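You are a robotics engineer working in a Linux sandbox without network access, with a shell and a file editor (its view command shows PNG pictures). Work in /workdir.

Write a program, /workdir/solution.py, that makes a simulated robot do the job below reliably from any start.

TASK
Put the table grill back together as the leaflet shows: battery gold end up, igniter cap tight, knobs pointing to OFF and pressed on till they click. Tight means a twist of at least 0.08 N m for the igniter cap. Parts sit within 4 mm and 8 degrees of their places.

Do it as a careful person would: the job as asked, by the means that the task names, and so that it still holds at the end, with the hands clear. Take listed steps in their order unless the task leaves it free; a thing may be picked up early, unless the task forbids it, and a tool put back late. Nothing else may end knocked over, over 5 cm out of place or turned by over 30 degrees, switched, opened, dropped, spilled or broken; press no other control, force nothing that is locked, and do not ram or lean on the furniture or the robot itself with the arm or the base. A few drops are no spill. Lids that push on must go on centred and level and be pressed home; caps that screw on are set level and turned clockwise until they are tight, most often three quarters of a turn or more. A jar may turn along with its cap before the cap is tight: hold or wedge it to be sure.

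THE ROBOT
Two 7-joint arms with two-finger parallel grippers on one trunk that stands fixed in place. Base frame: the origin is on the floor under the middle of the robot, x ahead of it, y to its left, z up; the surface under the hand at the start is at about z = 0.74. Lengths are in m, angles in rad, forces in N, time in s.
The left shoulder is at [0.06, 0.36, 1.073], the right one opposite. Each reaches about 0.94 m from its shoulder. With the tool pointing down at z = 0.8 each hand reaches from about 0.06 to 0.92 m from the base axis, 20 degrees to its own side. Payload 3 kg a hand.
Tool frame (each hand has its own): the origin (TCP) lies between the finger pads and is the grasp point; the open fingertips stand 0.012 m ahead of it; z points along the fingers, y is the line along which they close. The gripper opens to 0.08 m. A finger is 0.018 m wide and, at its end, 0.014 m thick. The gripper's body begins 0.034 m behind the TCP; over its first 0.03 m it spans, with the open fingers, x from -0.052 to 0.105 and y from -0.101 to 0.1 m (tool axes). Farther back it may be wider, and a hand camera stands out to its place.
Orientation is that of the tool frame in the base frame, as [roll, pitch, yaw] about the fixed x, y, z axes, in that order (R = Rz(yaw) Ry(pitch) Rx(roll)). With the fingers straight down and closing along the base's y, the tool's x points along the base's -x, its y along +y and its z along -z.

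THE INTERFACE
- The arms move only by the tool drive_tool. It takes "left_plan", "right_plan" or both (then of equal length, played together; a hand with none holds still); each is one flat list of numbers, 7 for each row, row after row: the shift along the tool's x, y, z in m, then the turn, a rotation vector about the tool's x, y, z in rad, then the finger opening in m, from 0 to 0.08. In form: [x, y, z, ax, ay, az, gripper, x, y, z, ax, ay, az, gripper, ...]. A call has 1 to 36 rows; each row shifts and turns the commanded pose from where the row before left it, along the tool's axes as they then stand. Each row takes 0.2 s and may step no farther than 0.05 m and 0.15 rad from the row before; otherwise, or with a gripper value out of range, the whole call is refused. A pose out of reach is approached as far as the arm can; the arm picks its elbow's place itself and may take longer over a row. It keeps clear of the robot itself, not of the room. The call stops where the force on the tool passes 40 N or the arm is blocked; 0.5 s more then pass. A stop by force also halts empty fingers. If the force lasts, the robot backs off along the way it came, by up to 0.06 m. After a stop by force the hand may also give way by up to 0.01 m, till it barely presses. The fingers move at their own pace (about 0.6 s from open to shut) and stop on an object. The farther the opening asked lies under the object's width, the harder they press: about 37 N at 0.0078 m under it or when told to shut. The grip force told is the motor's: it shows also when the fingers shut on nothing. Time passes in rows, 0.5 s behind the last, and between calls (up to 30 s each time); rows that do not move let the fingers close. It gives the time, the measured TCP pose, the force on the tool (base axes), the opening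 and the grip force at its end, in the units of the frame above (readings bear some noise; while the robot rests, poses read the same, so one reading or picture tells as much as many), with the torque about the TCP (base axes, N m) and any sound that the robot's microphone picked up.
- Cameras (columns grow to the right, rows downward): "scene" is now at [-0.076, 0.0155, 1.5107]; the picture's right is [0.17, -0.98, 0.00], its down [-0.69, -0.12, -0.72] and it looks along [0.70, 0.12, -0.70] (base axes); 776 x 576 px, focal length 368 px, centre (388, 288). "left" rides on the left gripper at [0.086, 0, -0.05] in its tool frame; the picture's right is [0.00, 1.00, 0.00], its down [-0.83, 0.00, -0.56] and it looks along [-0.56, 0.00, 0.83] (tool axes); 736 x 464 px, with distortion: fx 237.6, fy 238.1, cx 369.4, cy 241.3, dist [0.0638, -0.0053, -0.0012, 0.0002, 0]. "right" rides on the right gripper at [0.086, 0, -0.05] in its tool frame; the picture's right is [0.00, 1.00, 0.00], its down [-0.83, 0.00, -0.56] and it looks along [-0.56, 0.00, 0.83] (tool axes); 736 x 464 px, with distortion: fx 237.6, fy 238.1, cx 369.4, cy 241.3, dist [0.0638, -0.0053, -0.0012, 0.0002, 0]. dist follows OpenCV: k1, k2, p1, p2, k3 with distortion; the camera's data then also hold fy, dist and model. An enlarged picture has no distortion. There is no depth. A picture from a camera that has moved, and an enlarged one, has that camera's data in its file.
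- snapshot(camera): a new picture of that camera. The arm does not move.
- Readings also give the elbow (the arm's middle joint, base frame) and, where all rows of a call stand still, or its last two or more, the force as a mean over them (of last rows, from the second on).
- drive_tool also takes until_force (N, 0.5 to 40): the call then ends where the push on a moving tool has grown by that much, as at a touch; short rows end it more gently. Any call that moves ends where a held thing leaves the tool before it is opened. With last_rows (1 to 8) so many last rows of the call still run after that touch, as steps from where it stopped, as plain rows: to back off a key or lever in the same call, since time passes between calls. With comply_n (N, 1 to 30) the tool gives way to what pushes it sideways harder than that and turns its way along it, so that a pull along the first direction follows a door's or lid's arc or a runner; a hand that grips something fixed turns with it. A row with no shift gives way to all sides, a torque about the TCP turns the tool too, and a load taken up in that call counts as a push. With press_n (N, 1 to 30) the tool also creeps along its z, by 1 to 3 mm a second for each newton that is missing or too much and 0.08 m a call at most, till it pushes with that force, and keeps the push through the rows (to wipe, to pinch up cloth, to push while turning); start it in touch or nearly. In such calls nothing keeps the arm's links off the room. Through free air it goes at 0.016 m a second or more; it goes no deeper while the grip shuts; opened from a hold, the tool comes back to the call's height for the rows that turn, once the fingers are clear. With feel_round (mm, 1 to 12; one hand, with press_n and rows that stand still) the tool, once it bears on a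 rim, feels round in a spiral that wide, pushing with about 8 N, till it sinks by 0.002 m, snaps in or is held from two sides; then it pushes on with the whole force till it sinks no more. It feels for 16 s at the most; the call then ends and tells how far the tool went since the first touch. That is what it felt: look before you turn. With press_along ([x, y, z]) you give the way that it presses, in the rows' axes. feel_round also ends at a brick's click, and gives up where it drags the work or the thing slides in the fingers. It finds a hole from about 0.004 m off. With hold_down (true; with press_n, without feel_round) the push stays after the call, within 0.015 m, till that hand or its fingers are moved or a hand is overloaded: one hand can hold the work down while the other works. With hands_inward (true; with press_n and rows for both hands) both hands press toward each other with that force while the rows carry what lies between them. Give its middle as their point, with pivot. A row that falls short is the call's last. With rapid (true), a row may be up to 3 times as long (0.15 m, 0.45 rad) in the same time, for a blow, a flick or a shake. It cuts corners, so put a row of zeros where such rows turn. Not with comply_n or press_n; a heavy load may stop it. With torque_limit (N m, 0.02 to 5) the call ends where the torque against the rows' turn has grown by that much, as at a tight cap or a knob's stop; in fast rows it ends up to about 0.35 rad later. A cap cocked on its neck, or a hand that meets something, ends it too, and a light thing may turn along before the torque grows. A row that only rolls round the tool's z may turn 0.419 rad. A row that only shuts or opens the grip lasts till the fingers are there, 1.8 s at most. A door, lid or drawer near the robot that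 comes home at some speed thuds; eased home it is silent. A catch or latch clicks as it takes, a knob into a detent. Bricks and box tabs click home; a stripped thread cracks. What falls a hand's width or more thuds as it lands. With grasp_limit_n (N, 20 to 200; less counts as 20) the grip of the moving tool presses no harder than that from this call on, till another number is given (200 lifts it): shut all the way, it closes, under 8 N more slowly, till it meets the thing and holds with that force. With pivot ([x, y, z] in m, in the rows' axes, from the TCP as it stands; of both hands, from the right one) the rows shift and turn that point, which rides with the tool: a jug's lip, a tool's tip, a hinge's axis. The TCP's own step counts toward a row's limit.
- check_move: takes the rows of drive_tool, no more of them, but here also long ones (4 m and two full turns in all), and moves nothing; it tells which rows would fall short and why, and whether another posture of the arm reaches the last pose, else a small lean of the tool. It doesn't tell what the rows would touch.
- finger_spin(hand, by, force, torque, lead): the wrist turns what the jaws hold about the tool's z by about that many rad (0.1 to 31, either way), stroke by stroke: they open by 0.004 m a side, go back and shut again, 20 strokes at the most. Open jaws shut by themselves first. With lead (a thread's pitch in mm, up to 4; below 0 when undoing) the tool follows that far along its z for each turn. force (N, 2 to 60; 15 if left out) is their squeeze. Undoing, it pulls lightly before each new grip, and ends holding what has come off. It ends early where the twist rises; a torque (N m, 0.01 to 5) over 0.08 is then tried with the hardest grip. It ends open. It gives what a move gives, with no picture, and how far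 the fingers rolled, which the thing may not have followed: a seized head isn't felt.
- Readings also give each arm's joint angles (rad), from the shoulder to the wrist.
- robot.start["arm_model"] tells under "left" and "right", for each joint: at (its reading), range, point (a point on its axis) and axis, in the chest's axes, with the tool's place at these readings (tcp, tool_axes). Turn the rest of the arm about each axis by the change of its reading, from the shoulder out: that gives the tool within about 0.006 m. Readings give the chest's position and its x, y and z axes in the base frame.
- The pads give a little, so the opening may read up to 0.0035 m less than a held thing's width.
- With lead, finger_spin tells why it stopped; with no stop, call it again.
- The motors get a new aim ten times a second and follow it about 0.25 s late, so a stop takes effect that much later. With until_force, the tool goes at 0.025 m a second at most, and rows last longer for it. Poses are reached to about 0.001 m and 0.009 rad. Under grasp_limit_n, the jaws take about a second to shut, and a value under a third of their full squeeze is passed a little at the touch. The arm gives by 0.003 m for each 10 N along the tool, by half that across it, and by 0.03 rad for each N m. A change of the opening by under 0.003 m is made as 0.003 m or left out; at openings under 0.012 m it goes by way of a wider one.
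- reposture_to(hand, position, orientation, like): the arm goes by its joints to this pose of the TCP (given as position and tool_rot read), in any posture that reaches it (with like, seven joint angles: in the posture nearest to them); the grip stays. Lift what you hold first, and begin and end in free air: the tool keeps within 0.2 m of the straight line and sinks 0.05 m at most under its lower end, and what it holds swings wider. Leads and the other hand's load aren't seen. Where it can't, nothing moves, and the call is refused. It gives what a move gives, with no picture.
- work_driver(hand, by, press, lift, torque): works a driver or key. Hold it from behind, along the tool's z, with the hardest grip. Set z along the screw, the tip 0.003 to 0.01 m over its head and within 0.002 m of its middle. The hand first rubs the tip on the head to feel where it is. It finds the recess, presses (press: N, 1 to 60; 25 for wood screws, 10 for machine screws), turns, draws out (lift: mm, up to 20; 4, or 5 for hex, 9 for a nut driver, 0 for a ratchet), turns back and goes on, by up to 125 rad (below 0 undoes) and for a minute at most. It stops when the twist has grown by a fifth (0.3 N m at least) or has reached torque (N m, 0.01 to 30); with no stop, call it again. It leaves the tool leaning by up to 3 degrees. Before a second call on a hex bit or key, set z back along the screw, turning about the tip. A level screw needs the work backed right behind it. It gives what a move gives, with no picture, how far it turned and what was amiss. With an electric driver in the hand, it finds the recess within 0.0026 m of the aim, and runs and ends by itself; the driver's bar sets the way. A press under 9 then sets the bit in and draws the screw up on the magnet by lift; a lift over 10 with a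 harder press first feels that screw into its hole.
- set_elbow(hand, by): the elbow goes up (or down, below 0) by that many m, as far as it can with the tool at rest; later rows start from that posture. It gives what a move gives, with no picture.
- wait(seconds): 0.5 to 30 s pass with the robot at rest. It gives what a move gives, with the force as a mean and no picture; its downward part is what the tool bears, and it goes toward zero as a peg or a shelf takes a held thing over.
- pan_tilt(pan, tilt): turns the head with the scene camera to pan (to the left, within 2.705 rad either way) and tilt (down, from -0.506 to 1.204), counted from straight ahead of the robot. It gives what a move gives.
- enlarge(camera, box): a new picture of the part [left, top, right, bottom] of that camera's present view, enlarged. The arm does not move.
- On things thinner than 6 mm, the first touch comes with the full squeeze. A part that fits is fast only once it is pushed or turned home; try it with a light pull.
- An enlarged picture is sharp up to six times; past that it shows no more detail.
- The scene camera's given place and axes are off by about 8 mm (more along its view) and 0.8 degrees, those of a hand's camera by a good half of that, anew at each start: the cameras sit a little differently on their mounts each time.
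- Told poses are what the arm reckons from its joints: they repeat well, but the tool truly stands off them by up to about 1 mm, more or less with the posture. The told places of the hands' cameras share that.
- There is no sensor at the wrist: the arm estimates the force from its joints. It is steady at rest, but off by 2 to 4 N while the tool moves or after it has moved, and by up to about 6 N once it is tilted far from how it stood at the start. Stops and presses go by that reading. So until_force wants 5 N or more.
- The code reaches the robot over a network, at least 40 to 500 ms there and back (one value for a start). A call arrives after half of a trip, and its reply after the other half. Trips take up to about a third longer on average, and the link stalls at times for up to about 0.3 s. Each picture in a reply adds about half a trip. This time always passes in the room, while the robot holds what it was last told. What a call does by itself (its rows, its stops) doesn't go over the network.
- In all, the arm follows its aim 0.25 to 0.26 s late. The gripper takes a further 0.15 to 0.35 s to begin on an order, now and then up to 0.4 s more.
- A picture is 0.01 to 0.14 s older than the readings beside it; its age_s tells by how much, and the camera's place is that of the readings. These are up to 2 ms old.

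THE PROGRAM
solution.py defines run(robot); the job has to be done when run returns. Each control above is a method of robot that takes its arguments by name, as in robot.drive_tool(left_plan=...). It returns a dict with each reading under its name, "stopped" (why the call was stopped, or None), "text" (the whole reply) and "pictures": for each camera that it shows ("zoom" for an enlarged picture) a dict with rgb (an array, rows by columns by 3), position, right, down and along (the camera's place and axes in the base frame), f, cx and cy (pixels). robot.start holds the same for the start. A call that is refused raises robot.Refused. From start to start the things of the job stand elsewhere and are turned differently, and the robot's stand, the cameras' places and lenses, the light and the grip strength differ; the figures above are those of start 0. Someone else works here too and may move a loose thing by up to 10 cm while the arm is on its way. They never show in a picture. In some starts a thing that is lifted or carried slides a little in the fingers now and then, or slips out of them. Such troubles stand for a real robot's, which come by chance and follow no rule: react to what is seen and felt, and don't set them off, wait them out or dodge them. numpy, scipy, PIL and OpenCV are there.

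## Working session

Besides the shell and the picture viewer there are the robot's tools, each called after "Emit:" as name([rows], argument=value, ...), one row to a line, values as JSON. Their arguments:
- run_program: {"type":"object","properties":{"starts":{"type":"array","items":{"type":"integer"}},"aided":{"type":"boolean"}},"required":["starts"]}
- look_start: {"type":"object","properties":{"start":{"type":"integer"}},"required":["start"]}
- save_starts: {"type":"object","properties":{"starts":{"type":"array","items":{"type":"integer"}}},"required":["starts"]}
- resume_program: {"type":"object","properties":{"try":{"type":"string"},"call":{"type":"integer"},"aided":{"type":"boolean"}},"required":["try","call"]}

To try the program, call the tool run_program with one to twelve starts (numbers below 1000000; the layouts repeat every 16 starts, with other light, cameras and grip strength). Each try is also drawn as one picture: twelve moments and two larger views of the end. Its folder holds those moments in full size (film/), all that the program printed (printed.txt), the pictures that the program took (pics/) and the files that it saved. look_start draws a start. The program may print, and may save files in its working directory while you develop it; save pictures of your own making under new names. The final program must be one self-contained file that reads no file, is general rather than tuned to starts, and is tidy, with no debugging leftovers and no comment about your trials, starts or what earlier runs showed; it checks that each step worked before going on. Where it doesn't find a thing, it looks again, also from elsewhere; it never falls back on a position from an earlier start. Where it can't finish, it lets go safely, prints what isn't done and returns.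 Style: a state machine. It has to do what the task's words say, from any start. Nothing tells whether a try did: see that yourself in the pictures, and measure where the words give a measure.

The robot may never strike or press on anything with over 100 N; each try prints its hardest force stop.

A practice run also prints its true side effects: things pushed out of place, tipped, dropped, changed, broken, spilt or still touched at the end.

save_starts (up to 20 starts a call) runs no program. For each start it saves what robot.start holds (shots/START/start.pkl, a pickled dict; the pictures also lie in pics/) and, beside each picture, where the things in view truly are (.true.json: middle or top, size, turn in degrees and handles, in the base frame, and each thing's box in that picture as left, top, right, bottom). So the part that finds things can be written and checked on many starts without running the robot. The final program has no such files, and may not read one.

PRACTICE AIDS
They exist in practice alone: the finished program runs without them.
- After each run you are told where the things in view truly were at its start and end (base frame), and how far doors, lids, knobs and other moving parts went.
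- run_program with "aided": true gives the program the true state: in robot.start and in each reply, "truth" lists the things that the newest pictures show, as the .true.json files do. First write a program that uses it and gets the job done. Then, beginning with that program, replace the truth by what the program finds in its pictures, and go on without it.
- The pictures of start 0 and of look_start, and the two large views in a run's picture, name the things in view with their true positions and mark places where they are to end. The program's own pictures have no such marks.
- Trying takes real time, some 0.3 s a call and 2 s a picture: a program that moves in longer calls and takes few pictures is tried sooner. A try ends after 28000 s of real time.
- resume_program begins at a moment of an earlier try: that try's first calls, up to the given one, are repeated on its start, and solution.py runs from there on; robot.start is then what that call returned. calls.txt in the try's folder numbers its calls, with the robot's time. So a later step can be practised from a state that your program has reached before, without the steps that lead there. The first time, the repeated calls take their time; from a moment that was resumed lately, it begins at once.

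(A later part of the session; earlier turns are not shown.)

```bash
cd /workdir && cat src/60_job.py
```

```text
# ---------------------------------------------------------------- what is known of the table

WORKTOP = [[x, y, z] for x, z in ((0.5, TABLE_Z), (1.15, 1.05)) for y in (-0.6, 0.85)]
UNITS = np.array([0.5 * MM] * 3 + [0.002] * 3)


class Bench:
    """The grill, its seats, and all things as they were last seen."""

    def __init__(self):
        self.grill, self.seats = Thing(GRILL, np.eye(4)), leaflet_seats()
        self.things, self.outline = [self.grill], None
        self.lost = []  # things that were not where they should have been

    def fitted(self):
        return [self.grill] + [seat.thing for seat in self.seats if seat.thing]

    def loose(self):
        return [thing for thing in self.things if thing not in self.fitted()]

    def strays(self):
        """Loose parts that lie in or on the grill."""
        return [thing for thing in self.loose()
                if not on_table(thing) and np.abs((inv(self.grill.pose) @ thing.pose)[:2, 3]).max() < 0.125]

    def missing(self):
        kinds = [GRILL, LEAFLET, HOLDER] + [seat.kind for seat in self.seats]
        for thing in self.things:
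            kinds.remove(thing.kind.part)
        return kinds

    def goal(self, seat, near=None):
        """A seat's pose; of those that are as good, the one nearest to a given pose."""
        base = seat.within.thing if seat.within else self.grill
        pose = (base.pose if base else self.goal(seat.within)) @ seat.pose
        return pose if near is None else min(seat.kind.likes(pose), key=lambda like: apart(like, near)[1])

    def out_of_reach(self):
        """By how much the farthest empty seat lies too far from both shoulders."""
        return max(min(math.dist(self.goal(seat)[:2, 3], shoulder(hand)[:2]) for hand in SIDES)
                   for seat in self.seats if not seat.thing) - FARTHEST

    def stack(self):
        """Raises the parts that were taken to lie on the table, but must lie on another part."""
        for bed, thing in itertools.permutations(self.loose(), 2):
            if not propped(thing) and bears(bed, thing):
                thing.pose = shifted(thing.pose, z=BEDS[bed.kind])

    def forget(self, thing):
        self.things, self.lost = without(self.things, thing), [thing] + self.lost

    def losses_at(self, thing):
        """How often a part has been lost at the very place where it has now been seen again."""
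        return sum(old.kind is thing.kind and apart(old.pose, thing.pose)[0] < 5 * MM for old in self.lost)

    def hard_to_see(self, thing):
        return bool(thing.kind.then or self.losses_at(thing)) or not on_table(thing)

    def sought(self):
        """The last two lost parts that are like missing ones."""
        return [thing for thing in self.lost if thing.kind.part in self.missing()][:2]

    def last_places(self):
        return [thing.pose[:2, 3] for thing in self.sought()]

    def haunts(self):
        """Where to look for the missing parts: where they were lost, then all over the table."""
        last = self.last_places()
        grid = [place for place in itertools.product((0.6, 0.77, 0.94), np.arange(-0.7, 1, 0.18))
                if within(self.outline, place) > -0.02 and math.dist(place, self.grill.pose[:2, 3]) > 0.08]
        return last + sorted(grid, key=lambda place: math.dist(place, last[0]) if last else 0)

    def candidates(self, kind):
        """Groups of loose things of which one has to be moved next, the most pressing group first."""
        parts = [thing for thing in self.loose() if thing.kind.part is kind]
        tumbled_ones = [[thing] for lying in TUMBLED for thing in parts if thing.kind is lying]
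        return list(filter(None, [self.strays()[:1]] if self.strays() else
                           [[thing for thing in parts if thing.kind is kind], *tumbled_ones]))

    def match(self, views, thing, spans, slack=np.zeros(6), pivot=None, guess=None):
        guess = thing.pose if guess is None else guess
        return fit(views, thing.kind.shape, guess, spans, slack, bodies(without(self.things, thing)), pivot)

    def follow(self, view, thing, shift, turn, least=0.6, anchor=False):
        """Finds a thing that can only have slid and turned on what it rests on. Returns whether it was found.

        An anchor tells where the hand truly is: a part tells its height, the grill all of its place.
        """
        turn *= thing.kind.turns <= 4
        askew = 0.1 * (thing in self.loose() and (propped(thing) or overlies(thing, self.loose())))
        pose, support = self.match([view], thing, [shift, shift, 0.012 if askew else 0.003 * anchor, 0, 0, turn],
                                   [0, 0, MM + 0.05 * askew, askew, askew, 0])
        if support < least or hole_vote(view, thing.kind, pose, bodies(without(self.things, thing))) < -0.6:
            return False
        error = (thing.pose - pose)[:3, 3] * (1 if anchor and thing is self.grill else np.array([0, 0, not askew]))
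        if anchor:
            view.hand.correct(view, error)
        change = shifted(pose, *error) @ inv(thing.pose)
        for rider in self.fitted() if thing is self.grill else [thing]:
            rider.pose = change @ rider.pose
        return True

    def refresh(self, view, things):
        """Corrects the poses of those of the things that a close view shows."""
        for thing in things:
            if thing.kind is not LEAFLET and view.inside(view.project(corners_of(thing))).all():
                self.follow(view, thing, 0.009, 0.08)

    def anchor(self, view):
        """Finds the grill in a hand's view. Returns whether it is still about where it was."""
        return any(self.follow(view, self.grill, shift, 3 * shift, least, anchor=True)
                   for shift, least in ((0.004, 0.62), (0.012, 0.5)))

    def locate(self, views, thing, near):
        """Finds a part that lies in the grill near a pose, perhaps askew. Returns the share of its edges found."""
        turns, slack = thing.kind.turns <= 4, [0, 0, 0, 0.04, 0.04, 0]
        fits = [self.match(views, thing, [0.004, 0.004, MM, 0, 0, 0.1 * turns], np.multiply(slack, 0.3), guess=near)]
        for shift, tilt, turn in ((0.008, 0, 0.15), (0.012, 0.3, 0.3)):
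            if likeliest(fits)[1] < 0.85:
                fits.append(self.match(views, thing, [shift] * 3 + [tilt, tilt, turn * turns], slack, guess=near))
        thing.pose, support = likeliest(fits)
        return support

    def is_home(self, thing, seat):
        goal, shape = self.goal(seat, thing.pose), thing.kind.shape
        aside = np.linalg.norm((apply(thing.pose, shape.middle) - apply(goal, shape.middle))[:2])
        proud = np.abs(corners_of(thing) - apply(goal, shape.corners))[:, 2].max()
        turned = apart(thing.pose, goal)[1] if thing.kind.turns <= 4 else tilt_of(thing.pose)
        LOG.append(f"aside {aside / MM:.1f} proud {proud / MM:.1f} turned {turned / DEG:.1f}")  #DEV
        return aside < 3.2 * MM and proud < 2.5 * MM and turned < 6 * DEG


def align_mount(hand, grill, pads, sightings):
    """Finds the camera's mount and the grill's pose that explain how the pads and the grill were seen."""
    def poses(values):
        return nudge(values[:6]), grill.pose @ frame(values[6:9], values[9])

    def misses(values):
        (mount, pose), lift = poses(values), frame([0, 0, 0.07])
        return np.concatenate([twist_of(inv(pose @ lift) @ told @ mount @ seen @ lift) / UNITS
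                               for told, seen in sightings] + [(pads[0] @ mount @ pads[1])[:3, 3] / (0.2 * MM)])

    guess = np.r_[twist_of(hand.camera.mount), np.zeros(4)]
    hand.camera.mount, grill.pose = poses(least_squares(misses, guess, loss="soft_l1").x)


# ---------------------------------------------------------------- the job

CAP_TORQUE = 0.2  # N m; tight is 0.08


class Assembly:
    """A state machine: each state does one step, checks it, and returns the next state or raises Trouble."""

    def __init__(self, robot):
        self.link, self.bench = Link(robot), Bench()
        self.scene = Camera(self.link, "scene")
        self.hands = {name: Hand(self.link, name) for name in SIDES}
        self.uncalibrated = [*self.hands.values(), self.scene]
        self.hand = self.hands["left"]  # the one at work
        self.move = self.thing = self.seat = None
        self.held = None  # the pose of the part in the tool's axes
        self.views = []  # of the part since it was let go
        self.unreviewed = []  # seats filled in the present step of the leaflet
        self.haunts, self.searches = [], []  # where a search has still to look, and its last two views
        self.stale = False  # whether the table has to be surveyed again
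        self.patience, self.moves_left, self.bumps = 25, 90, 0
        self.deadline = time.process_time() + 1800

    def run(self):
        state = self.find_grill
        while state:
            try:
                state = state()
            except (Trouble, ValueError, cv2.error) as trouble:
                print(f"{state.__name__}: {trouble}")
                self.patience -= 1
                state = None if state == self.finish else self.recover if self.patience > -4 else self.finish
        undone = [seat.kind.name for seat in self.bench.seats if not seat.thing]
        print(f"Not fitted: {', '.join(undone)}." if undone else "The grill is put together.")

    # ---- states that find the things

    def find_grill(self):
        self.park(*self.hands.values())
        found = spot(self.chart_table(), [GRILL], [], (0.02, 0.015, 0.02))
        if not found:
            raise Trouble("the grill is not in sight")
        self.bench.grill.pose = found[0].pose
        return self.calibrate_hand

    def calibrate_hand(self):
        """Finds how a hand's camera is mounted, from its pads and from several views of the grill."""
        hand, grill, pads, sightings = self.uncalibrated[0], self.bench.grill, None, []
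        if hand is self.scene:
            return self.calibrate_scene
        side, place = SIDES[hand.name], grill.pose[:3, 3] + [-0.07, 0, 0.18]
        line = (place - shoulder(hand.name)) * [1, 1, 0]
        place -= unit(line) * max(np.linalg.norm(line) - 0.76, 0)
        for heading, lean in ((0.7, 0), (-0.2, 0.35), (-1.3, 0)):
            self.go(hand, tool_pose(place, side * heading, lean=lean), 0.02)
            if not pads:
                shape, tool = hand.body
                view = hand.look(apply(tool, shape.points), 0.02)
                seen, support = fit([view], shape, tool, [0.018] * 3 + [0] * 3, [0] * 3 + [0.015] * 3, pivot=tool)
                if support < 0.6:
                    continue
                pads = inv(tool) @ view.told, inv(view.pose) @ seen
                hand.camera.mount = inv(pads[1] @ pads[0])
            view, seen = hand.look(corners_of(grill), 0.02), grill.pose
            for reach in (0.012 if sightings else 0.05, 0.004):
                seen, support = fit([view], GRILL_SHAPE, seen, [reach, reach, 0.008, 0, 0, 0.06],
                                    [0, 0, 0, 0.03, 0.03, 0])
            if support > 0.6:
                sightings.append((view.told, inv(view.pose) @ seen))
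                align_mount(hand, grill, pads, sightings)
        if len(sightings) < 2:
            raise Trouble(f"the {hand.name} camera does not show the fingers and the grill")
        self.uncalibrated.remove(hand)
        return self.calibrate_hand

    def calibrate_scene(self):
        self.park(*self.hands.values())
        view = self.scene.look(corners_of(self.bench.grill), 0.04)
        seen, support = fit([view], GRILL_SHAPE, self.bench.grill.pose, [0.045, 0.045, 0.04, 0, 0, 0.05],
                            [0, 0, 0, 0.02, 0.02, 0])
        if support < 0.65:
            raise Trouble("the scene camera does not show the grill where the hands saw it")
        self.scene.mount = inv(view.told) @ self.bench.grill.pose @ inv(seen) @ view.pose
        self.uncalibrated.remove(self.scene)
        return self.survey

    def survey(self):
        """Finds all things on the table anew, with the arms out of the way."""
        bench, self.stale = self.bench, False
        self.park(*self.hands.values())
        if not bench.follow(self.scene.look(corners_of(bench.grill), 0.1), bench.grill, 0.11, 0.3):
            raise Trouble("the grill is not in sight")
        bench.things = bench.fitted() + [thing for thing in bench.loose() if thing.kind.then or propped(thing)]
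        bench.things += spot(self.chart_table(), [LEAFLET], bench.things, (0.02, 0.02, 0))
        low, high = bench.outline[:, 1].min() + 0.2, bench.outline[:, 1].max() - 0.2
        for y in np.linspace(low, high, math.ceil((high - low) / 0.28) + 1):
            view = self.scene.look([[0.5, y, TABLE_Z], [1.02, y, TABLE_Z + 0.04],
                                    [0.75, y - 0.24, TABLE_Z], [0.75, y + 0.24, TABLE_Z]])
            bench.things += spot(Chart(view, bench.outline), bench.missing(), bench.things)
        self.haunts = bench.haunts()
        return self.look_round if bench.sought() else self.search

    def look_round(self):
        """Looks from three sides where a part was lost: it may have fallen into the grill, or even into a seat."""
        bench, lost, views = self.bench, self.bench.sought()[0], []
        point = np.array([*lost.pose[:2, 3], TABLE_Z + 0.08])
        while len(views) < 3 and self.look_down_on(point, views):
            views.append(self.hand.look([point], 0.15))
            bench.anchor(views[-1])
        thing = views and rummage(views, bench.outline, lost, bench.things)
        if thing and bench.losses_at(thing) < 3:
            bench.things.append(thing)
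            for seat in bench.seats:
                if not seat.thing and seat.kind is thing.kind is not KNOB and bench.is_home(thing, seat):
                    self.thing, self.seat, self.views = thing, seat, []
                    return self.change_view
        return self.search

    def search(self):
        """Looks from close by for parts that are still missing, whichever way up they lie."""
        bench, wanted = self.bench, [kind for kind in self.bench.missing() if kind.grips]
        if self.stale and not self.haunts:
            return self.survey
        if not wanted or not self.haunts:
            self.patience -= 4 * bool(wanted)
            bench.stack()
            return self.choose
        point = np.array([*self.haunts.pop(0), TABLE_Z])
        if self.look_down_on(point, self.searches):
            view = self.hand.look([point], 0.15)
            self.searches = self.searches[-1:] + [view]
            bench.refresh(view, bench.loose())
            found = spot(Chart(view, bench.outline), wanted, bench.things, (0.008, 0.008, 0.002))
            bench.things += found
            bench.refresh(view, found)
        return self.search

    # ---- states that move a part

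    def choose(self):
        bench = self.bench
        empty = [seat for seat in bench.seats if not seat.thing]
< truncated lines 291-335 >
...ing)
        view = hand.look(corners_of(thing), 0.05)
        if not bench.follow(view, thing, 0.016, 0.1, 0.42 if bench.hard_to_see(thing) else 0.6, anchor=True):
            bench.forget(thing)
            raise Trouble(f"the {thing.kind.name} is no longer where it was")
        bench.refresh(view, without(bench.loose(), thing))
        cost, rise = rate(Relief(without(bench.things, thing)), hand.name, move.grip, thing.pose[None],
                          move.grip.opening, spare_depth(thing))
        move.pick = Stand(cost[0], thing.pose, rise[0])
        if np.isinf(move.pick.cost):
            return self.choose
        return self.grasp if move.grip.width else self.slide

    def slide(self):
        """Draws the part along the table under the shut fingertips."""
        hand, thing, move = self.hand, self.thing, self.move
        tool = thing.pose @ move.grip.pose
        hand.sink(tool, 0.025 if thing.kind is CUP else 3 * MM, -2 * MM)
        if hand.pose[2, 3] > tool[2, 3] + 0.025:
            raise Trouble(f"something is in the way over the {thing.kind.name}")
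        hand.press(8)
        start, way = hand.pose, (move.place.pose - thing.pose)[:2, 3]
        for share in np.linspace(0, 1, 2 + int(np.linalg.norm(way) / 0.06))[1:]:
            if (sunk := (start - hand.pose)[2, 3]) < 0.012:  # else the fingertips have slipped off
                hand.move(shifted(start, *share * way, -sunk), step=0.008, **hand.pressing(8))
        thing.pose = shifted(thing.pose, *(hand.pose - start)[:2, 3])
        hand.lift(0.065)
        return self.check_spot

    def grasp(self):
        hand, thing, grip = self.hand, self.thing, self.move.grip
        tool = shifted(thing.pose @ grip.pose, z=self.move.pick.rise)
        if not hand.sink(tool, 0.02, 0):
            raise Trouble(f"something is in the way beside the {thing.kind.name}")
        hand.set_jaws(0, grasp_limit_n=20 if thing.kind.part is CUP else 200)
        least = 0 if self.move.makeshift else grip.width - 4.5 * MM
        if not hand.holds or not least < hand.width < grip.width + 2.5 * MM:
            hand.set_jaws(grip.opening)
            self.bench.forget(thing)
            raise Trouble(f"the {thing.kind.name} is not between the fingers")
        self.held = inv(tool) @ thing.pose
        if not hand.lift(0.04, 0.01):
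            raise Trouble(f"the {thing.kind.name} has not come along")
        return self.carry

    def carry(self):
        """Takes the part over its place and looks how it sits in the fingers."""
        bench, hand, thing, place = self.bench, self.hand, self.thing, self.move.place
        relief, tool = Relief(without(bench.things, thing)), place.pose @ inv(self.held)
        rise = max(relief.hand_rise(hand.name, tool[None], hand.width)[0, 3] + 0.005, thing.kind.entry + 0.025,
                   relief.rise(thing.kind.shape.surface(6 * MM), place.pose[None])[0, 3] + 0.012)
        if place.seat:
            rise = max(rise, OVER_GRILL - place.pose[2, 3])
        if not hand.travel(shifted(tool, z=rise), relief, load=(thing.kind.shape, self.held)) or not hand.holds:
            raise Trouble(f"the {thing.kind.name} has not arrived")
        thing.pose = hand.pose @ self.held
        if self.move.makeshift:
            return self.lay_down
        view, fits = hand.look(corners_of(thing), 0.03), []
        for slid, shift, turn in ((0, 0.008, 0.15), (0, 0.018, 0.6), (-0.03, 0.015, 0.1), (0.03, 0.015, 0.1)):
            if not fits or likeliest(fits)[1] < 0.8:
                fits.append(bench.match([view], thing, [shift, 0, shift, 0.03, turn, 0], [0, MM, 0, 0, 0, 0.02],
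                                        hand.pose, thing.pose @ frame([slid, 0, 0])))
        pose, support = likeliest(fits)
        if support > (0.6 if thing.kind is GRATE else 0.68):
            thing.pose, self.held = pose, inv(hand.pose) @ pose
            return self.aim if place.seat else self.rake if place.raked else self.lay_down
        if place.seat or place.raked:
            raise Trouble(f"the {thing.kind.name} has slipped in the fingers")
        return self.lay_down

    def rake(self):
        """Dips the grate in behind a part that the fingers cannot get at, draws it out, and takes the grate back."""
        hand, stroke = self.hand, self.move.place
        self.move, self.stale = replace(self.move, place=self.move.pick), True
        if not hand.sink(stroke.pose @ inv(self.held), 0.02, 0):
            raise Trouble(f"something is in the way behind the {stroke.raked.kind.name}")
        start = hand.pose
        hand.move(shifted(start, *stroke.pull), step=5 * MM, until_force=10)
        stroke.raked.pose = shifted(stroke.raked.pose, *(hand.pose - start)[:2, 3])
        hand.move(shifted(hand.pose, *-6 * MM * unit(stroke.pull)))
        return self.carry

    def lay_down(self):
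        """Lays the part on the table, from where it will be taken another way."""
        hand, thing, move = self.hand, self.thing, self.move
        tool = move.place.pose @ inv(self.held)
        hand.sink(tool, 0.02, 0.5 * MM)
        if hand.holds and hand.pose[2, 3] > tool[2, 3] + 11 * MM and self.bumped():
            raise Trouble(f"something is in the way under the {thing.kind.name}")
        self.let_go(move.grip.opening)
        if move.place.turned:
            thing.kind, thing.pose = move.place.turned.kind, move.place.turned.pose
        return self.check_spot

    def aim(self):
        """Looks where exactly the seat is, and whether the hand has room there as it holds the part now."""
        bench, hand, thing, move, seat = self.bench, self.hand, self.thing, self.move, self.seat
        view = hand.look([move.place.pose[:3, 3]], 0.13)
        if not bench.anchor(view):
            raise Trouble("the grill is no longer where it was")
        if seat.within:
            bench.follow(view, seat.within.thing, 0.002, 0.01)
        goal, grip = bench.goal(seat, thing.pose), replace(move.grip, pose=inv(self.held))
        cost, rise = rate(Relief(without(bench.things, thing)), hand.name, grip, goal[None], release_opening(grip),
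                          thing.kind.drop)
        distance, angle = apart(grip.pose, move.grip.pose)
        if np.isinf(cost[0]) and (distance > 3 * MM or angle > 0.04):
            raise Trouble(f"the {thing.kind.name} cannot be put in as it is held now")
        move.place = Stand(cost[0], goal, rise[0] if np.isfinite(cost[0]) else move.place.rise, seat)
        return {CAP: self.set_cap_on, KNOB: self.press_knob_on}.get(thing.kind, self.put_in)

    def put_in(self):
        """Lowers the part until it is in its seat, or so deep in its guides that it will drop in."""
        hand, place, entry = self.hand, self.move.place, self.thing.kind.entry
        tool, rise = place.pose @ inv(self.held), place.rise + 0.5 * MM
        deep_enough = tool[2, 3] + max(rise + 2.5 * MM, entry - 18 * MM)
        hand.sink(tool, max(entry, rise) + 0.008, rise)
        if hand.holds and hand.pose[2, 3] > deep_enough:
            if self.bumps == 0 and self.bumped():
                return self.carry
            hand.press(8, feel_round=3)
        if hand.holds and hand.pose[2, 3] > deep_enough:
            if self.bumped():
                return self.carry
            if self.thing.kind is BATTERY:
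                raise Trouble("the battery does not go in")
        self.let_go(release_opening(self.move.grip))
        return self.check_seat

    def press_knob_on(self):
        hand, tool = self.hand, self.move.place.pose @ inv(self.held)
        hand.sink(tool, 0.02, 0.012)
        clicked = hand.press(8)
        if not clicked and hand.pose[2, 3] > tool[2, 3] + 5 * MM:
            clicked = hand.press(12, feel_round=3)
        clicked = clicked or hand.press(18) or hand.press(30)
        if clicked or not hand.move(shifted(hand.pose, z=0.04), step=0.003, until_force=8):
            self.let_go(release_opening(self.move.grip))
            return self.check_seat
        if self.bumped():
            return self.carry
        raise Trouble("the knob does not click")

    def set_cap_on(self):
        hand, tool = self.hand, self.move.place.pose @ inv(self.held)
        hand.sink(tool, 0.028, 0.013)
        hand.press(6)
        if not hand.holds:
            raise Trouble("the cap has slipped out of the fingers")
        if hand.pose[2, 3] > tool[2, 3] + 9 * MM:
            if self.bumped():
                return self.carry
            raise Trouble("the cap does not go onto its neck")
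        hand.set_jaws(release_opening(self.move.grip))
        self.held, self.thing.pose, self.views = None, self.move.place.pose, []
        return self.screw_cap_down

    def screw_cap_down(self):
        """Turns the cap in strokes that keep the fingers off the firebox, until it resists twice running."""
        hand, stalls = self.hand, 0
        start = tool_pose(self.thing.pose[:3, 3] + [0, 0, 0.028], yaw_of(self.bench.grill.pose) + 0.7)
        for _ in range(30):
            hand.move(start)
            reply = self.link.call("finger_spin", hand=hand.name, by=1.6, force=30, torque=CAP_TORQUE, lead=2)
            stalls = stalls + 1 if "twist" in (reply["stopped"] or "") else 0
            if stalls == 2:
                hand.move(start)
                hand.lift(0.06)
                return self.check_seat
        raise Trouble("the cap does not get tight")

    # ---- states that check

    def check_spot(self):
        """Looks how the part has come to lie on the table."""
        bench, thing = self.bench, self.thing
        view = self.hand.look(corners_of(thing), 0.04)
        if not bench.follow(view, thing, 0.008, 0.1, 0.8) and not bench.follow(view, thing, 0.025, 0.9):
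            bench.forget(thing)
            raise Trouble(f"the {thing.kind.name} is not where it was let go")
        return self.choose

    def check_seat(self):
        """Looks how the part lies in its seat; in doubt, from more sides. Only then does it count as fitted."""
        bench, thing, seat = self.bench, self.thing, self.seat
        goal = bench.goal(seat, thing.pose)
        view = self.hand.look(apply(goal, thing.kind.shape.corners), 0.06)
        bench.anchor(view)
        self.views.append(view)
        support = bench.locate(self.views, thing, goal)
        faint = thing.kind in (CUP, BURNER, GRATE) and len(self.views) > 1  # steel on steel
        if bench.is_home(thing, seat) and support > (0.45 if faint else 0.7 - 0.03 * len(self.views)):
            seat.thing = thing
            if thing.kind is not KNOB:  # a knob that has clicked stays on
                self.unreviewed.append(seat)
            return self.choose
        if len(self.views) < 3:
            return self.change_view
        if support < (0.45 if faint else 0.6):
            bench.forget(thing)
            raise Trouble(f"the {thing.kind.name} is not where it was let go")
        print(f"The {thing.kind.name} is not in its seat yet.")
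        self.patience -= 2
        return self.choose

    def change_view(self):
        self.look_down_on(apply(self.thing.pose, self.thing.kind.shape.middle), self.views)
        return self.check_seat

    def review(self):
        """Before the next step of the leaflet, looks whether the parts of this one have stayed in their seats."""
        bench, seats, self.unreviewed = self.bench, self.unreviewed[:-1], []
        if seats:
            points = np.vstack([corners_of(seat.thing) for seat in seats])
            self.look_down_on(points.mean(0))
            view = self.hand.look(points, 0.06)
            bench.anchor(view)
        while seats:
            seat = seats.pop()
            thing, seat.thing = seat.thing, None
            if bench.locate([view], thing, thing.pose) < 0.5 or not bench.is_home(thing, seat):
                self.thing, self.seat, self.views, self.unreviewed = thing, seat, [view], seats
                return self.change_view
            seat.thing = thing
        return self.choose

    # ---- states that get out of trouble, and the end

    def recover(self):
        """Has a part that is still held laid down on the table; then everything is looked at again."""
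        bench, hand, thing, move = self.bench, self.hand, self.thing, self.move
        self.link.call("wait", seconds=1)
        self.stale = True
        if move:
            move.grip.cost += 0.3  # so that the next attempt differs
        if self.held is not None and hand.holds:
            hand.lift(0.06)
            hold = {(hand.name, move.grip): move.pick} if thing.kind is not BATTERY else None
            relay = relay_move(Relief(without(bench.things, thing)), bench.outline, thing, hold, hold,
                               [] if move.place.seat else [move.place.pose])[0]
            self.move = relay or replace(move, place=move.pick)
            return self.carry
        if self.held is not None:
            thing.pose, self.held = hand.pose @ self.held, None
            bench.forget(thing)
        self.haunts = bench.last_places()[:1]
        return self.finish if self.patience <= 0 else self.find_grill if self.uncalibrated else self.search

    def finish(self):
        """Sets down what is still held, on whatever is under it, and takes the hands away."""
        hand = self.hand
        if hand.holds:
            hand.move(shifted(hand.pose, z=TABLE_Z - hand.pose[2, 3]), step=2 * MM, until_force=8)
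            hand.set_jaws(hand.width + 0.012)
            hand.lift(0.065)
        self.park(*self.hands.values())

    # ---- helpers

    def chart_table(self):
        view = self.scene.look(WORKTOP)
        if (outline := table_outline(view)) is None:
            raise Trouble("the table is not in sight")
        self.bench.outline = outline
        return Chart(view, outline, 1)

    def bumped(self):
        """Counts a touch that came too early. Returns whether to try once more."""
        self.bumps += 1
        return self.bumps < 3

    def let_go(self, opening):
        self.hand.set_jaws(opening)
        self.held, self.thing.pose, self.views = None, self.move.place.pose, []
        self.hand.lift(0.065)

    def look_down_on(self, point, earlier=()):
        """Brings a hand's camera over a point, on another side than in the earlier views. Returns whether it can."""
        found = vantage(Relief(self.bench.things), point, [view.pose[:3, 3] for view in earlier], self.hand.name)
        if found:
            self.hand = self.hands[found[0]]
            self.go(self.hand, found[1])
        return bool(found)

    def go(self, hand, target, opening=None):
        self.park(*(other for other in self.hands.values() if other is not hand or hand.twist > 1.3))
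        if not hand.travel(target, Relief(self.bench.things), opening):
            raise Trouble(f"the {hand.name} hand has not got where it should")

    def park(self, *hands):
        for hand in hands:
            hand.park(Relief(self.bench.things))


def run(robot):
    Assembly(robot).run()
```

```bash
cd /workdir && sed -n 286,340p src/60_job.py; cat dev/t_rum.py dev/sm.py dev/x_ingrill.py dev/x_tumble.py dev/x_chaos.py dev/build.py
```

```text
    # ---- states that move a part

    def choose(self):
        bench = self.bench
        empty = [seat for seat in bench.seats if not seat.thing]
        kind = empty[0].kind if empty else None
        self.moves_left, self.bumps = self.moves_left - 1, 0
        if self.moves_left < 0 or self.patience <= 0 or time.process_time() > self.deadline:
            return self.finish
        if any(seat.kind is not kind for seat in self.unreviewed):
            return self.review
        if not empty:
            return self.finish
        if self.stale:
            return self.survey
        if bench.out_of_reach() > 0:
            return self.pull_grill
        if not bench.candidates(kind):
            raise Trouble(f"no {kind.name} is in sight")
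        for loose in bench.candidates(kind):
            goals = {seat: bench.goal(seat) for seat in empty if seat.kind is kind is loose[0].kind}
            if move := next_move(bench.things, loose, bench.outline, goals):
                self.move, self.hand, self.thing, self.seat = move, self.hands[move.hand], move.thing, move.place.seat
                self.thing.pose, self.thing.tries = move.pick.pose, self.thing.tries + 1
                return self.approach
        self.patience -= 4
        bench.forget(loose[0])
        raise Trouble(f"there is no way to move the {loose[0].kind.name}")

    def pull_grill(self):
        """Draws the grill by the neck of its igniter just far enough for the hands to get at all its seats."""
        bench, grill = self.bench, self.bench.grill
        picks = stands(Relief(bench.things), GRILL, grill.pose, GRILL.makeshifts)
        if not picks:
            raise Trouble("the grill is out of reach")
        name, grip = shortlist(picks)[0]
        hand = self.hand = self.hands[name]
        self.go(hand, shifted(grill.pose @ grip.pose, z=0.065), grip.opening)
        if not bench.anchor(hand.look(corners_of(grill))) or not hand.sink(grill.pose @ grip.pose, 0.02, 0):
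            raise Trouble("the grill is no longer where it was")
        hand.set_jaws(0, grasp_limit_n=200)
        hand.move(shifted(hand.pose, *-(1.1 * bench.out_of_reach() + 0.008) * grill.pose[:3, 0]), step=4 * MM)
        hand.set_jaws(grip.opening)
        hand.lift(0.08)
        return self.survey

    def approach(self):
        """Goes over the part and looks where exactly it and its neighbours lie."""
        bench, hand, thing, move = self.bench, self.hand, self.thing, self.move
        self.go(hand, shifted(thing.pose @ move.grip.pose, z=0.065), move.grip.opening)
        view = hand.look(corners_of(thing), 0.05)
        if not bench.follow(view, thing, 0.016, 0.1, 0.42 if bench.hard_to_see(thing) else 0.6, anchor=True):
            bench.forget(thing)
            raise Trouble(f"the {thing.kind.name} is no longer where it was")
        bench.refresh(view, without(bench.loose(), thing))
exec(open('/workdir/dev/sm.py').read())
import sys
from multiprocessing import Pool
cv2.setNumThreads(1)
S=[s for s in samples() if s['label'].startswith('in ')]
if len(sys.argv)>1: S=[s for s in S if any(a in s['id']+s['label'] for a in sys.argv[1:])]
def job(name):
  out=[]; extra=[]
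  for s in [s for s in S if s['R'].name==name]:
    kind=KINDS[s['label'][3:]]; T=sthings(s)+extra; g=T[0].pose; views=[sview(s,k) for k in range(len(s['views']))]; t0=time.time(); LOG.clear()
    b=Bench(); b.grill=T[0]; b.things=T
    an=[int(b.anchor(v)) for v in views]
    off=np.random.default_rng(int(s['id'].replace(':',''))).uniform(-.06,.06,2)
    r=rummage(views,s['state']['outline'],Thing(kind,shifted(s['pose'],*off)),T); w,r0=X['last']; dt=time.time()-t0
    if not r0: print(s['id'],kind.name,'none',flush=True); continue
    c=apply(r0.pose,r0.kind.shape.middle); tr=[np.linalg.norm(t['centre']-c) for t in s['R'].truth[s['scene']] if NAMES.get(t['name']) is kind and min(np.linalg.norm(apply(x.pose,x.kind.shape.middle)-t['centre']) for x in T)>.006]
    col=''
    print(s['id'],NAME(r0.kind),'OK' if r else '--',f"w={w:.2f} {X[r0.pose.tobytes()]} err={min(tr,default=np.nan)*1e3:.0f} at {(apply(inv(g),c)*1e3).round()} tilt {tilt_of(r0.pose)/DEG:.0f} {col} {dt:.0f}s",flush=True)
    if r: pickle.dump(([(NAME(t.kind),t.pose) for t in T+[r]],s['state']),open(f"/tmp/stray_{s['id']}.pkl",'wb')); extra.append(r)
    v=max(views,key=lambda v:len(Trace(v,r0.kind.shape,r0.pose,bodies(T),9999).index)); im=overlay(v,r0.kind.shape,r0.pose,bodies(T)); out.append((s['id']+f' {w:.2f}',im))
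  return out
with Pool(2) as p: O=sum(p.map(job,sorted({s['R'].name for s in S}),1),[])
sheet([o[1] for o in O],'/workdir/pics/t.png',cols=6,W=320,H=230,names=[o[0] for o in O])
exec(open('/workdir/dev/fr.py').read())
def samples(pat='040_start*'):
    out=[]
    for d in sorted(glob.glob('/workdir/runs/'+pat)):
        if not os.path.exists(d+'/samples.pkl'): continue
        R=Run(d.split('/')[-1]); R.truth=pickle.load(open(d+'/dev.pkl','rb'))['truth']
        for s in pickle.load(open(d+'/samples.pkl','rb')): s['R']=R; s['id']=f"{d[-4:]}:{s['views'][0][0] if s['views'] else 0}"; out.append(s)
    return out
def sview(s,k):
    n,m,bl=s['views'][k]; v=s['R'].view(n,m); v.hand=FH(); v.blockers=[(SH(a),b) for a,b in bl]; return v
def sthings(s):
    T=[Thing(KINDS.get(k) or KINDS[k[:-3]],p) for k,p in s['state']['things']]
    return [t for i,t in enumerate(T) if i in s.get('real',range(99))]

_drive = Hand.drive; _carry = Assembly.carry
def _d(self, rows, **o):
    job = _X.get("armed")
    if not job or not self.holds or o: return _drive(self, rows, **o)
    P = self.pose; over = []
    for i, r in enumerate(rows):
        P = P @ nudge(np.array(r[:6]))
        if np.abs(apply(inv(job.bench.grill.pose) @ P @ job.held, job.thing.kind.shape.middle)[:2]).max() < 0.12: over.append(i)
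    n = max(_rnd(job).choice(over), 1); _X["armed"] = None; w = max(self.width + 0.008, 0.013); _X["path"] = (self.pose, n, len(rows))
    _drive(self, rows[:n - 1] + [r[:6] + [w] for r in rows[n - 1:n + 1]]); note("  CHAOS dropped", job.thing.kind.name, n, len(rows)); _drive(self, [[0] * 6 + [w]] * 2); _drive(self, [[0] * 7]); return False
Hand.drive = _d
def _cy(self):
    b = self.bench; n = sum(bool(s.thing) for s in b.seats); _X.setdefault("k0", _rnd(self).choice([2, 3, 4, 5, 8, 11, 12, 13, 13, 14, 15, 16]))
    if not self.move.place.seat or n < _X["k0"]: return _carry(self)
    _X["armed"] = self
    try: _carry(self)
    except Trouble: pass
    t = self.thing; t.pose = self.hand.pose @ self.held; self.held = None; b.things = without(b.things, t)
    rec = _sample(self, "in " + NAME(t.kind), apply(b.grill.pose, [0, 0, 0.08]), 3, pose=t.pose, path=_X["path"], real=[i for i, x in enumerate(b.things) if x not in _X.setdefault("fake", [])])
    self.park(*self.hands.values()); v = self.scene.look(corners_of(b.grill), 0.04); rec["scene"] = v.number; pickle.dump(_X["samples"], open("samples.pkl", "wb"))
    t.pose = self.move.place.pose; b.things.append(t); self.seat.thing = t; _X["fake"].append(t); self.unreviewed = []
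    return self.finish if len(_X["fake"]) >= 3 else self.choose
_cy.__name__ = "carry"; Assembly.carry = _cy
PATIENCE = 32

import random
_X = dict(rnd=None, done=[], samples=[])
def _rnd(self):
    _X["rnd"] = _X["rnd"] or random.Random(int(self.link.robot.start["left_position"][0] * 1e4 + self.link.robot.start["pictures"]["scene"]["position"][0] * 1e8)); return _X["rnd"]
def _chain(target, w, floor, w0, f0, *off):
    e = tumbled(target, (1, 0, 0), 0, 1, turning_grips(w, floor, 5, 8)); u = tumbled(e, (0, 0, 1), 0, 2, turning_grips(w0, f0, *off))
    for k in (e, u): _SH[id(k.shape)] = NAME(k) + "dev"
    return u, e, target
_CH = [_chain(_K["grease cup +y"], 21.8, 66, 35.8, 4, 15, 30), _chain(_K["grease cup -z"], 35.8, 58, 35.8, 4, 15, 30), _chain(_K["tray -z"], 49.8, 116, 49.8, 2, 25, 45)]
_cand = Bench.candidates
def _cand2(self, kind):
    dev = [t for t in self.loose() if any(t.kind in c[:2] for c in _CH)]
    return [dev] if dev else _cand(self, kind)
Bench.candidates = _cand2
def _sample(self, label, point, n, margin=0.15, **more):
    views = []; rec = dict(label=label, state=_snap(self), views=[], **more)
    for _ in range(n):
        try:
            if self.look_down_on(point, views):
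                v = self.hand.look([point], margin); views.append(v); rec["views"].append((v.number, inv(v.told) @ v.pose, [(_sn(a), b) for a, b in v.blockers]))
        except Trouble as t: note("  sample trouble", t)
    note("  SAMPLE", label, [v.number for v in views]); _X["samples"].append(rec); pickle.dump(_X["samples"], open("samples.pkl", "wb")); return rec
_choose0 = Assembly.choose
def _ct(self):
    b, rnd = self.bench, _rnd(self); empty = [s for s in b.seats if not s.thing]; kind = empty[0].kind if empty else None
    if kind in (CUP, TRAY) and kind not in _X["done"] and not self.stale and b.out_of_reach() <= 0 and b.candidates(kind):
        _X["done"].append(kind); chain = rnd.choice(_CH[:2]) if kind is CUP else rnd.choice([_CH[2], None])
        if chain:
            t = min((t for t in b.loose() if t.kind is kind), key=lambda t: t.pose[0, 3]); t.kind, t.pose = chain[0], t.pose @ inv(chain[0].rest); _X["chain"] = (t, chain); note("  CHAOS planned", NAME(chain[2]))
    if _X.get("chain"):
        t, chain = _X["chain"]
        if t not in b.things: _X["chain"] = None
        elif t.kind is chain[2]:
            _X["chain"] = None; _sample(self, NAME(t.kind), t.pose[:3, 3].copy(), 3, pose=t.pose); b.forget(t); raise Trouble("tumbled for practice")
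    return _choose0(self)
_ct.__name__ = "choose"
if TUMBLE: Assembly.choose = _ct

import random
P_DROP = {"grease cup": .4, "burner": .45, "tray": .4, "briquette": .15, "grate": .35, "battery": .6, "igniter cap": .6, "knob": .45}
_grasp = Assembly.grasp; _C = dict(row=None, rnd=None, seen=[])
def _g(self):
    _C["rnd"] = rnd = _C["rnd"] or random.Random(int(self.bench.grill.pose[0, 3] * 1e7)); k = self.thing.kind
    _C["row"] = None
    if not k.then and _C["seen"].count(k.name) < 1 + (k is BRIQUETTE) and rnd.random() < P_DROP[k.name]:
        _C["row"] = rnd.choice([2, 3, 4, 4, 5, 6, 7, 9, 12]); _C["seen"].append(k.name); note("  CHAOS planned", k.name, _C["row"])
    return _grasp(self)
_g.__name__ = "grasp"; Assembly.grasp = _g
_drive = Hand.drive
def _d(self, rows, **o):
    if _C["row"] is None or not self.holds or o: return _drive(self, rows, **o)
    n = _C["row"]
    if n > len(rows): _C["row"] -= len(rows); return _drive(self, rows, **o)
    _C["row"] = None; w = max(self.width + 0.008, 0.013)
    _drive(self, rows[:n - 1] + [r[:6] + [w] for r in rows[n - 1:n + 1]]); note("  CHAOS dropped"); _drive(self, [[0] * 6 + [w]] * 2); _drive(self, [[0] * 7]); return False
Hand.drive = _d
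PATIENCE = 32
"""build.py [final] | [resume RUN CALL] [-p N] [-x extra.py]"""
import sys,glob,pickle,re
a=sys.argv[1:]
s=''.join(open(f).read() for f in sorted(glob.glob('/workdir/src/*.py')))
if 'final' in a:
    s=''.join(l for l in s.splitlines(True) if not l.rstrip().endswith('#DEV'))
    s=re.sub(r'\n{4,}','\n\n\n',s); s=re.sub(r'\n+(# -{20})',r'\n\n\n\1',s).rstrip()+'\n'
else:
    s+=open('/workdir/dev/hooks.py').read()
    if 'resume' in a:
        i=a.index('resume'); st=[x for x in pickle.load(open(glob.glob(f'/workdir/runs/{a[i+1]}*/dev.pkl')[0],'rb'))['states'] if x['call']==int(a[i+2])][0]
        s+=f'RESUME = {pickle.dumps(st)!r}\n'
    if '-p' in a: s+=f'PATIENCE = {a[a.index("-p")+1]}\n'
    if '-x' in a: s+=open(a[a.index('-x')+1]).read()
compile(s,'solution.py','exec'); open('/workdir/solution.py','w').write(s); print(len(s.splitlines()),'lines')
```

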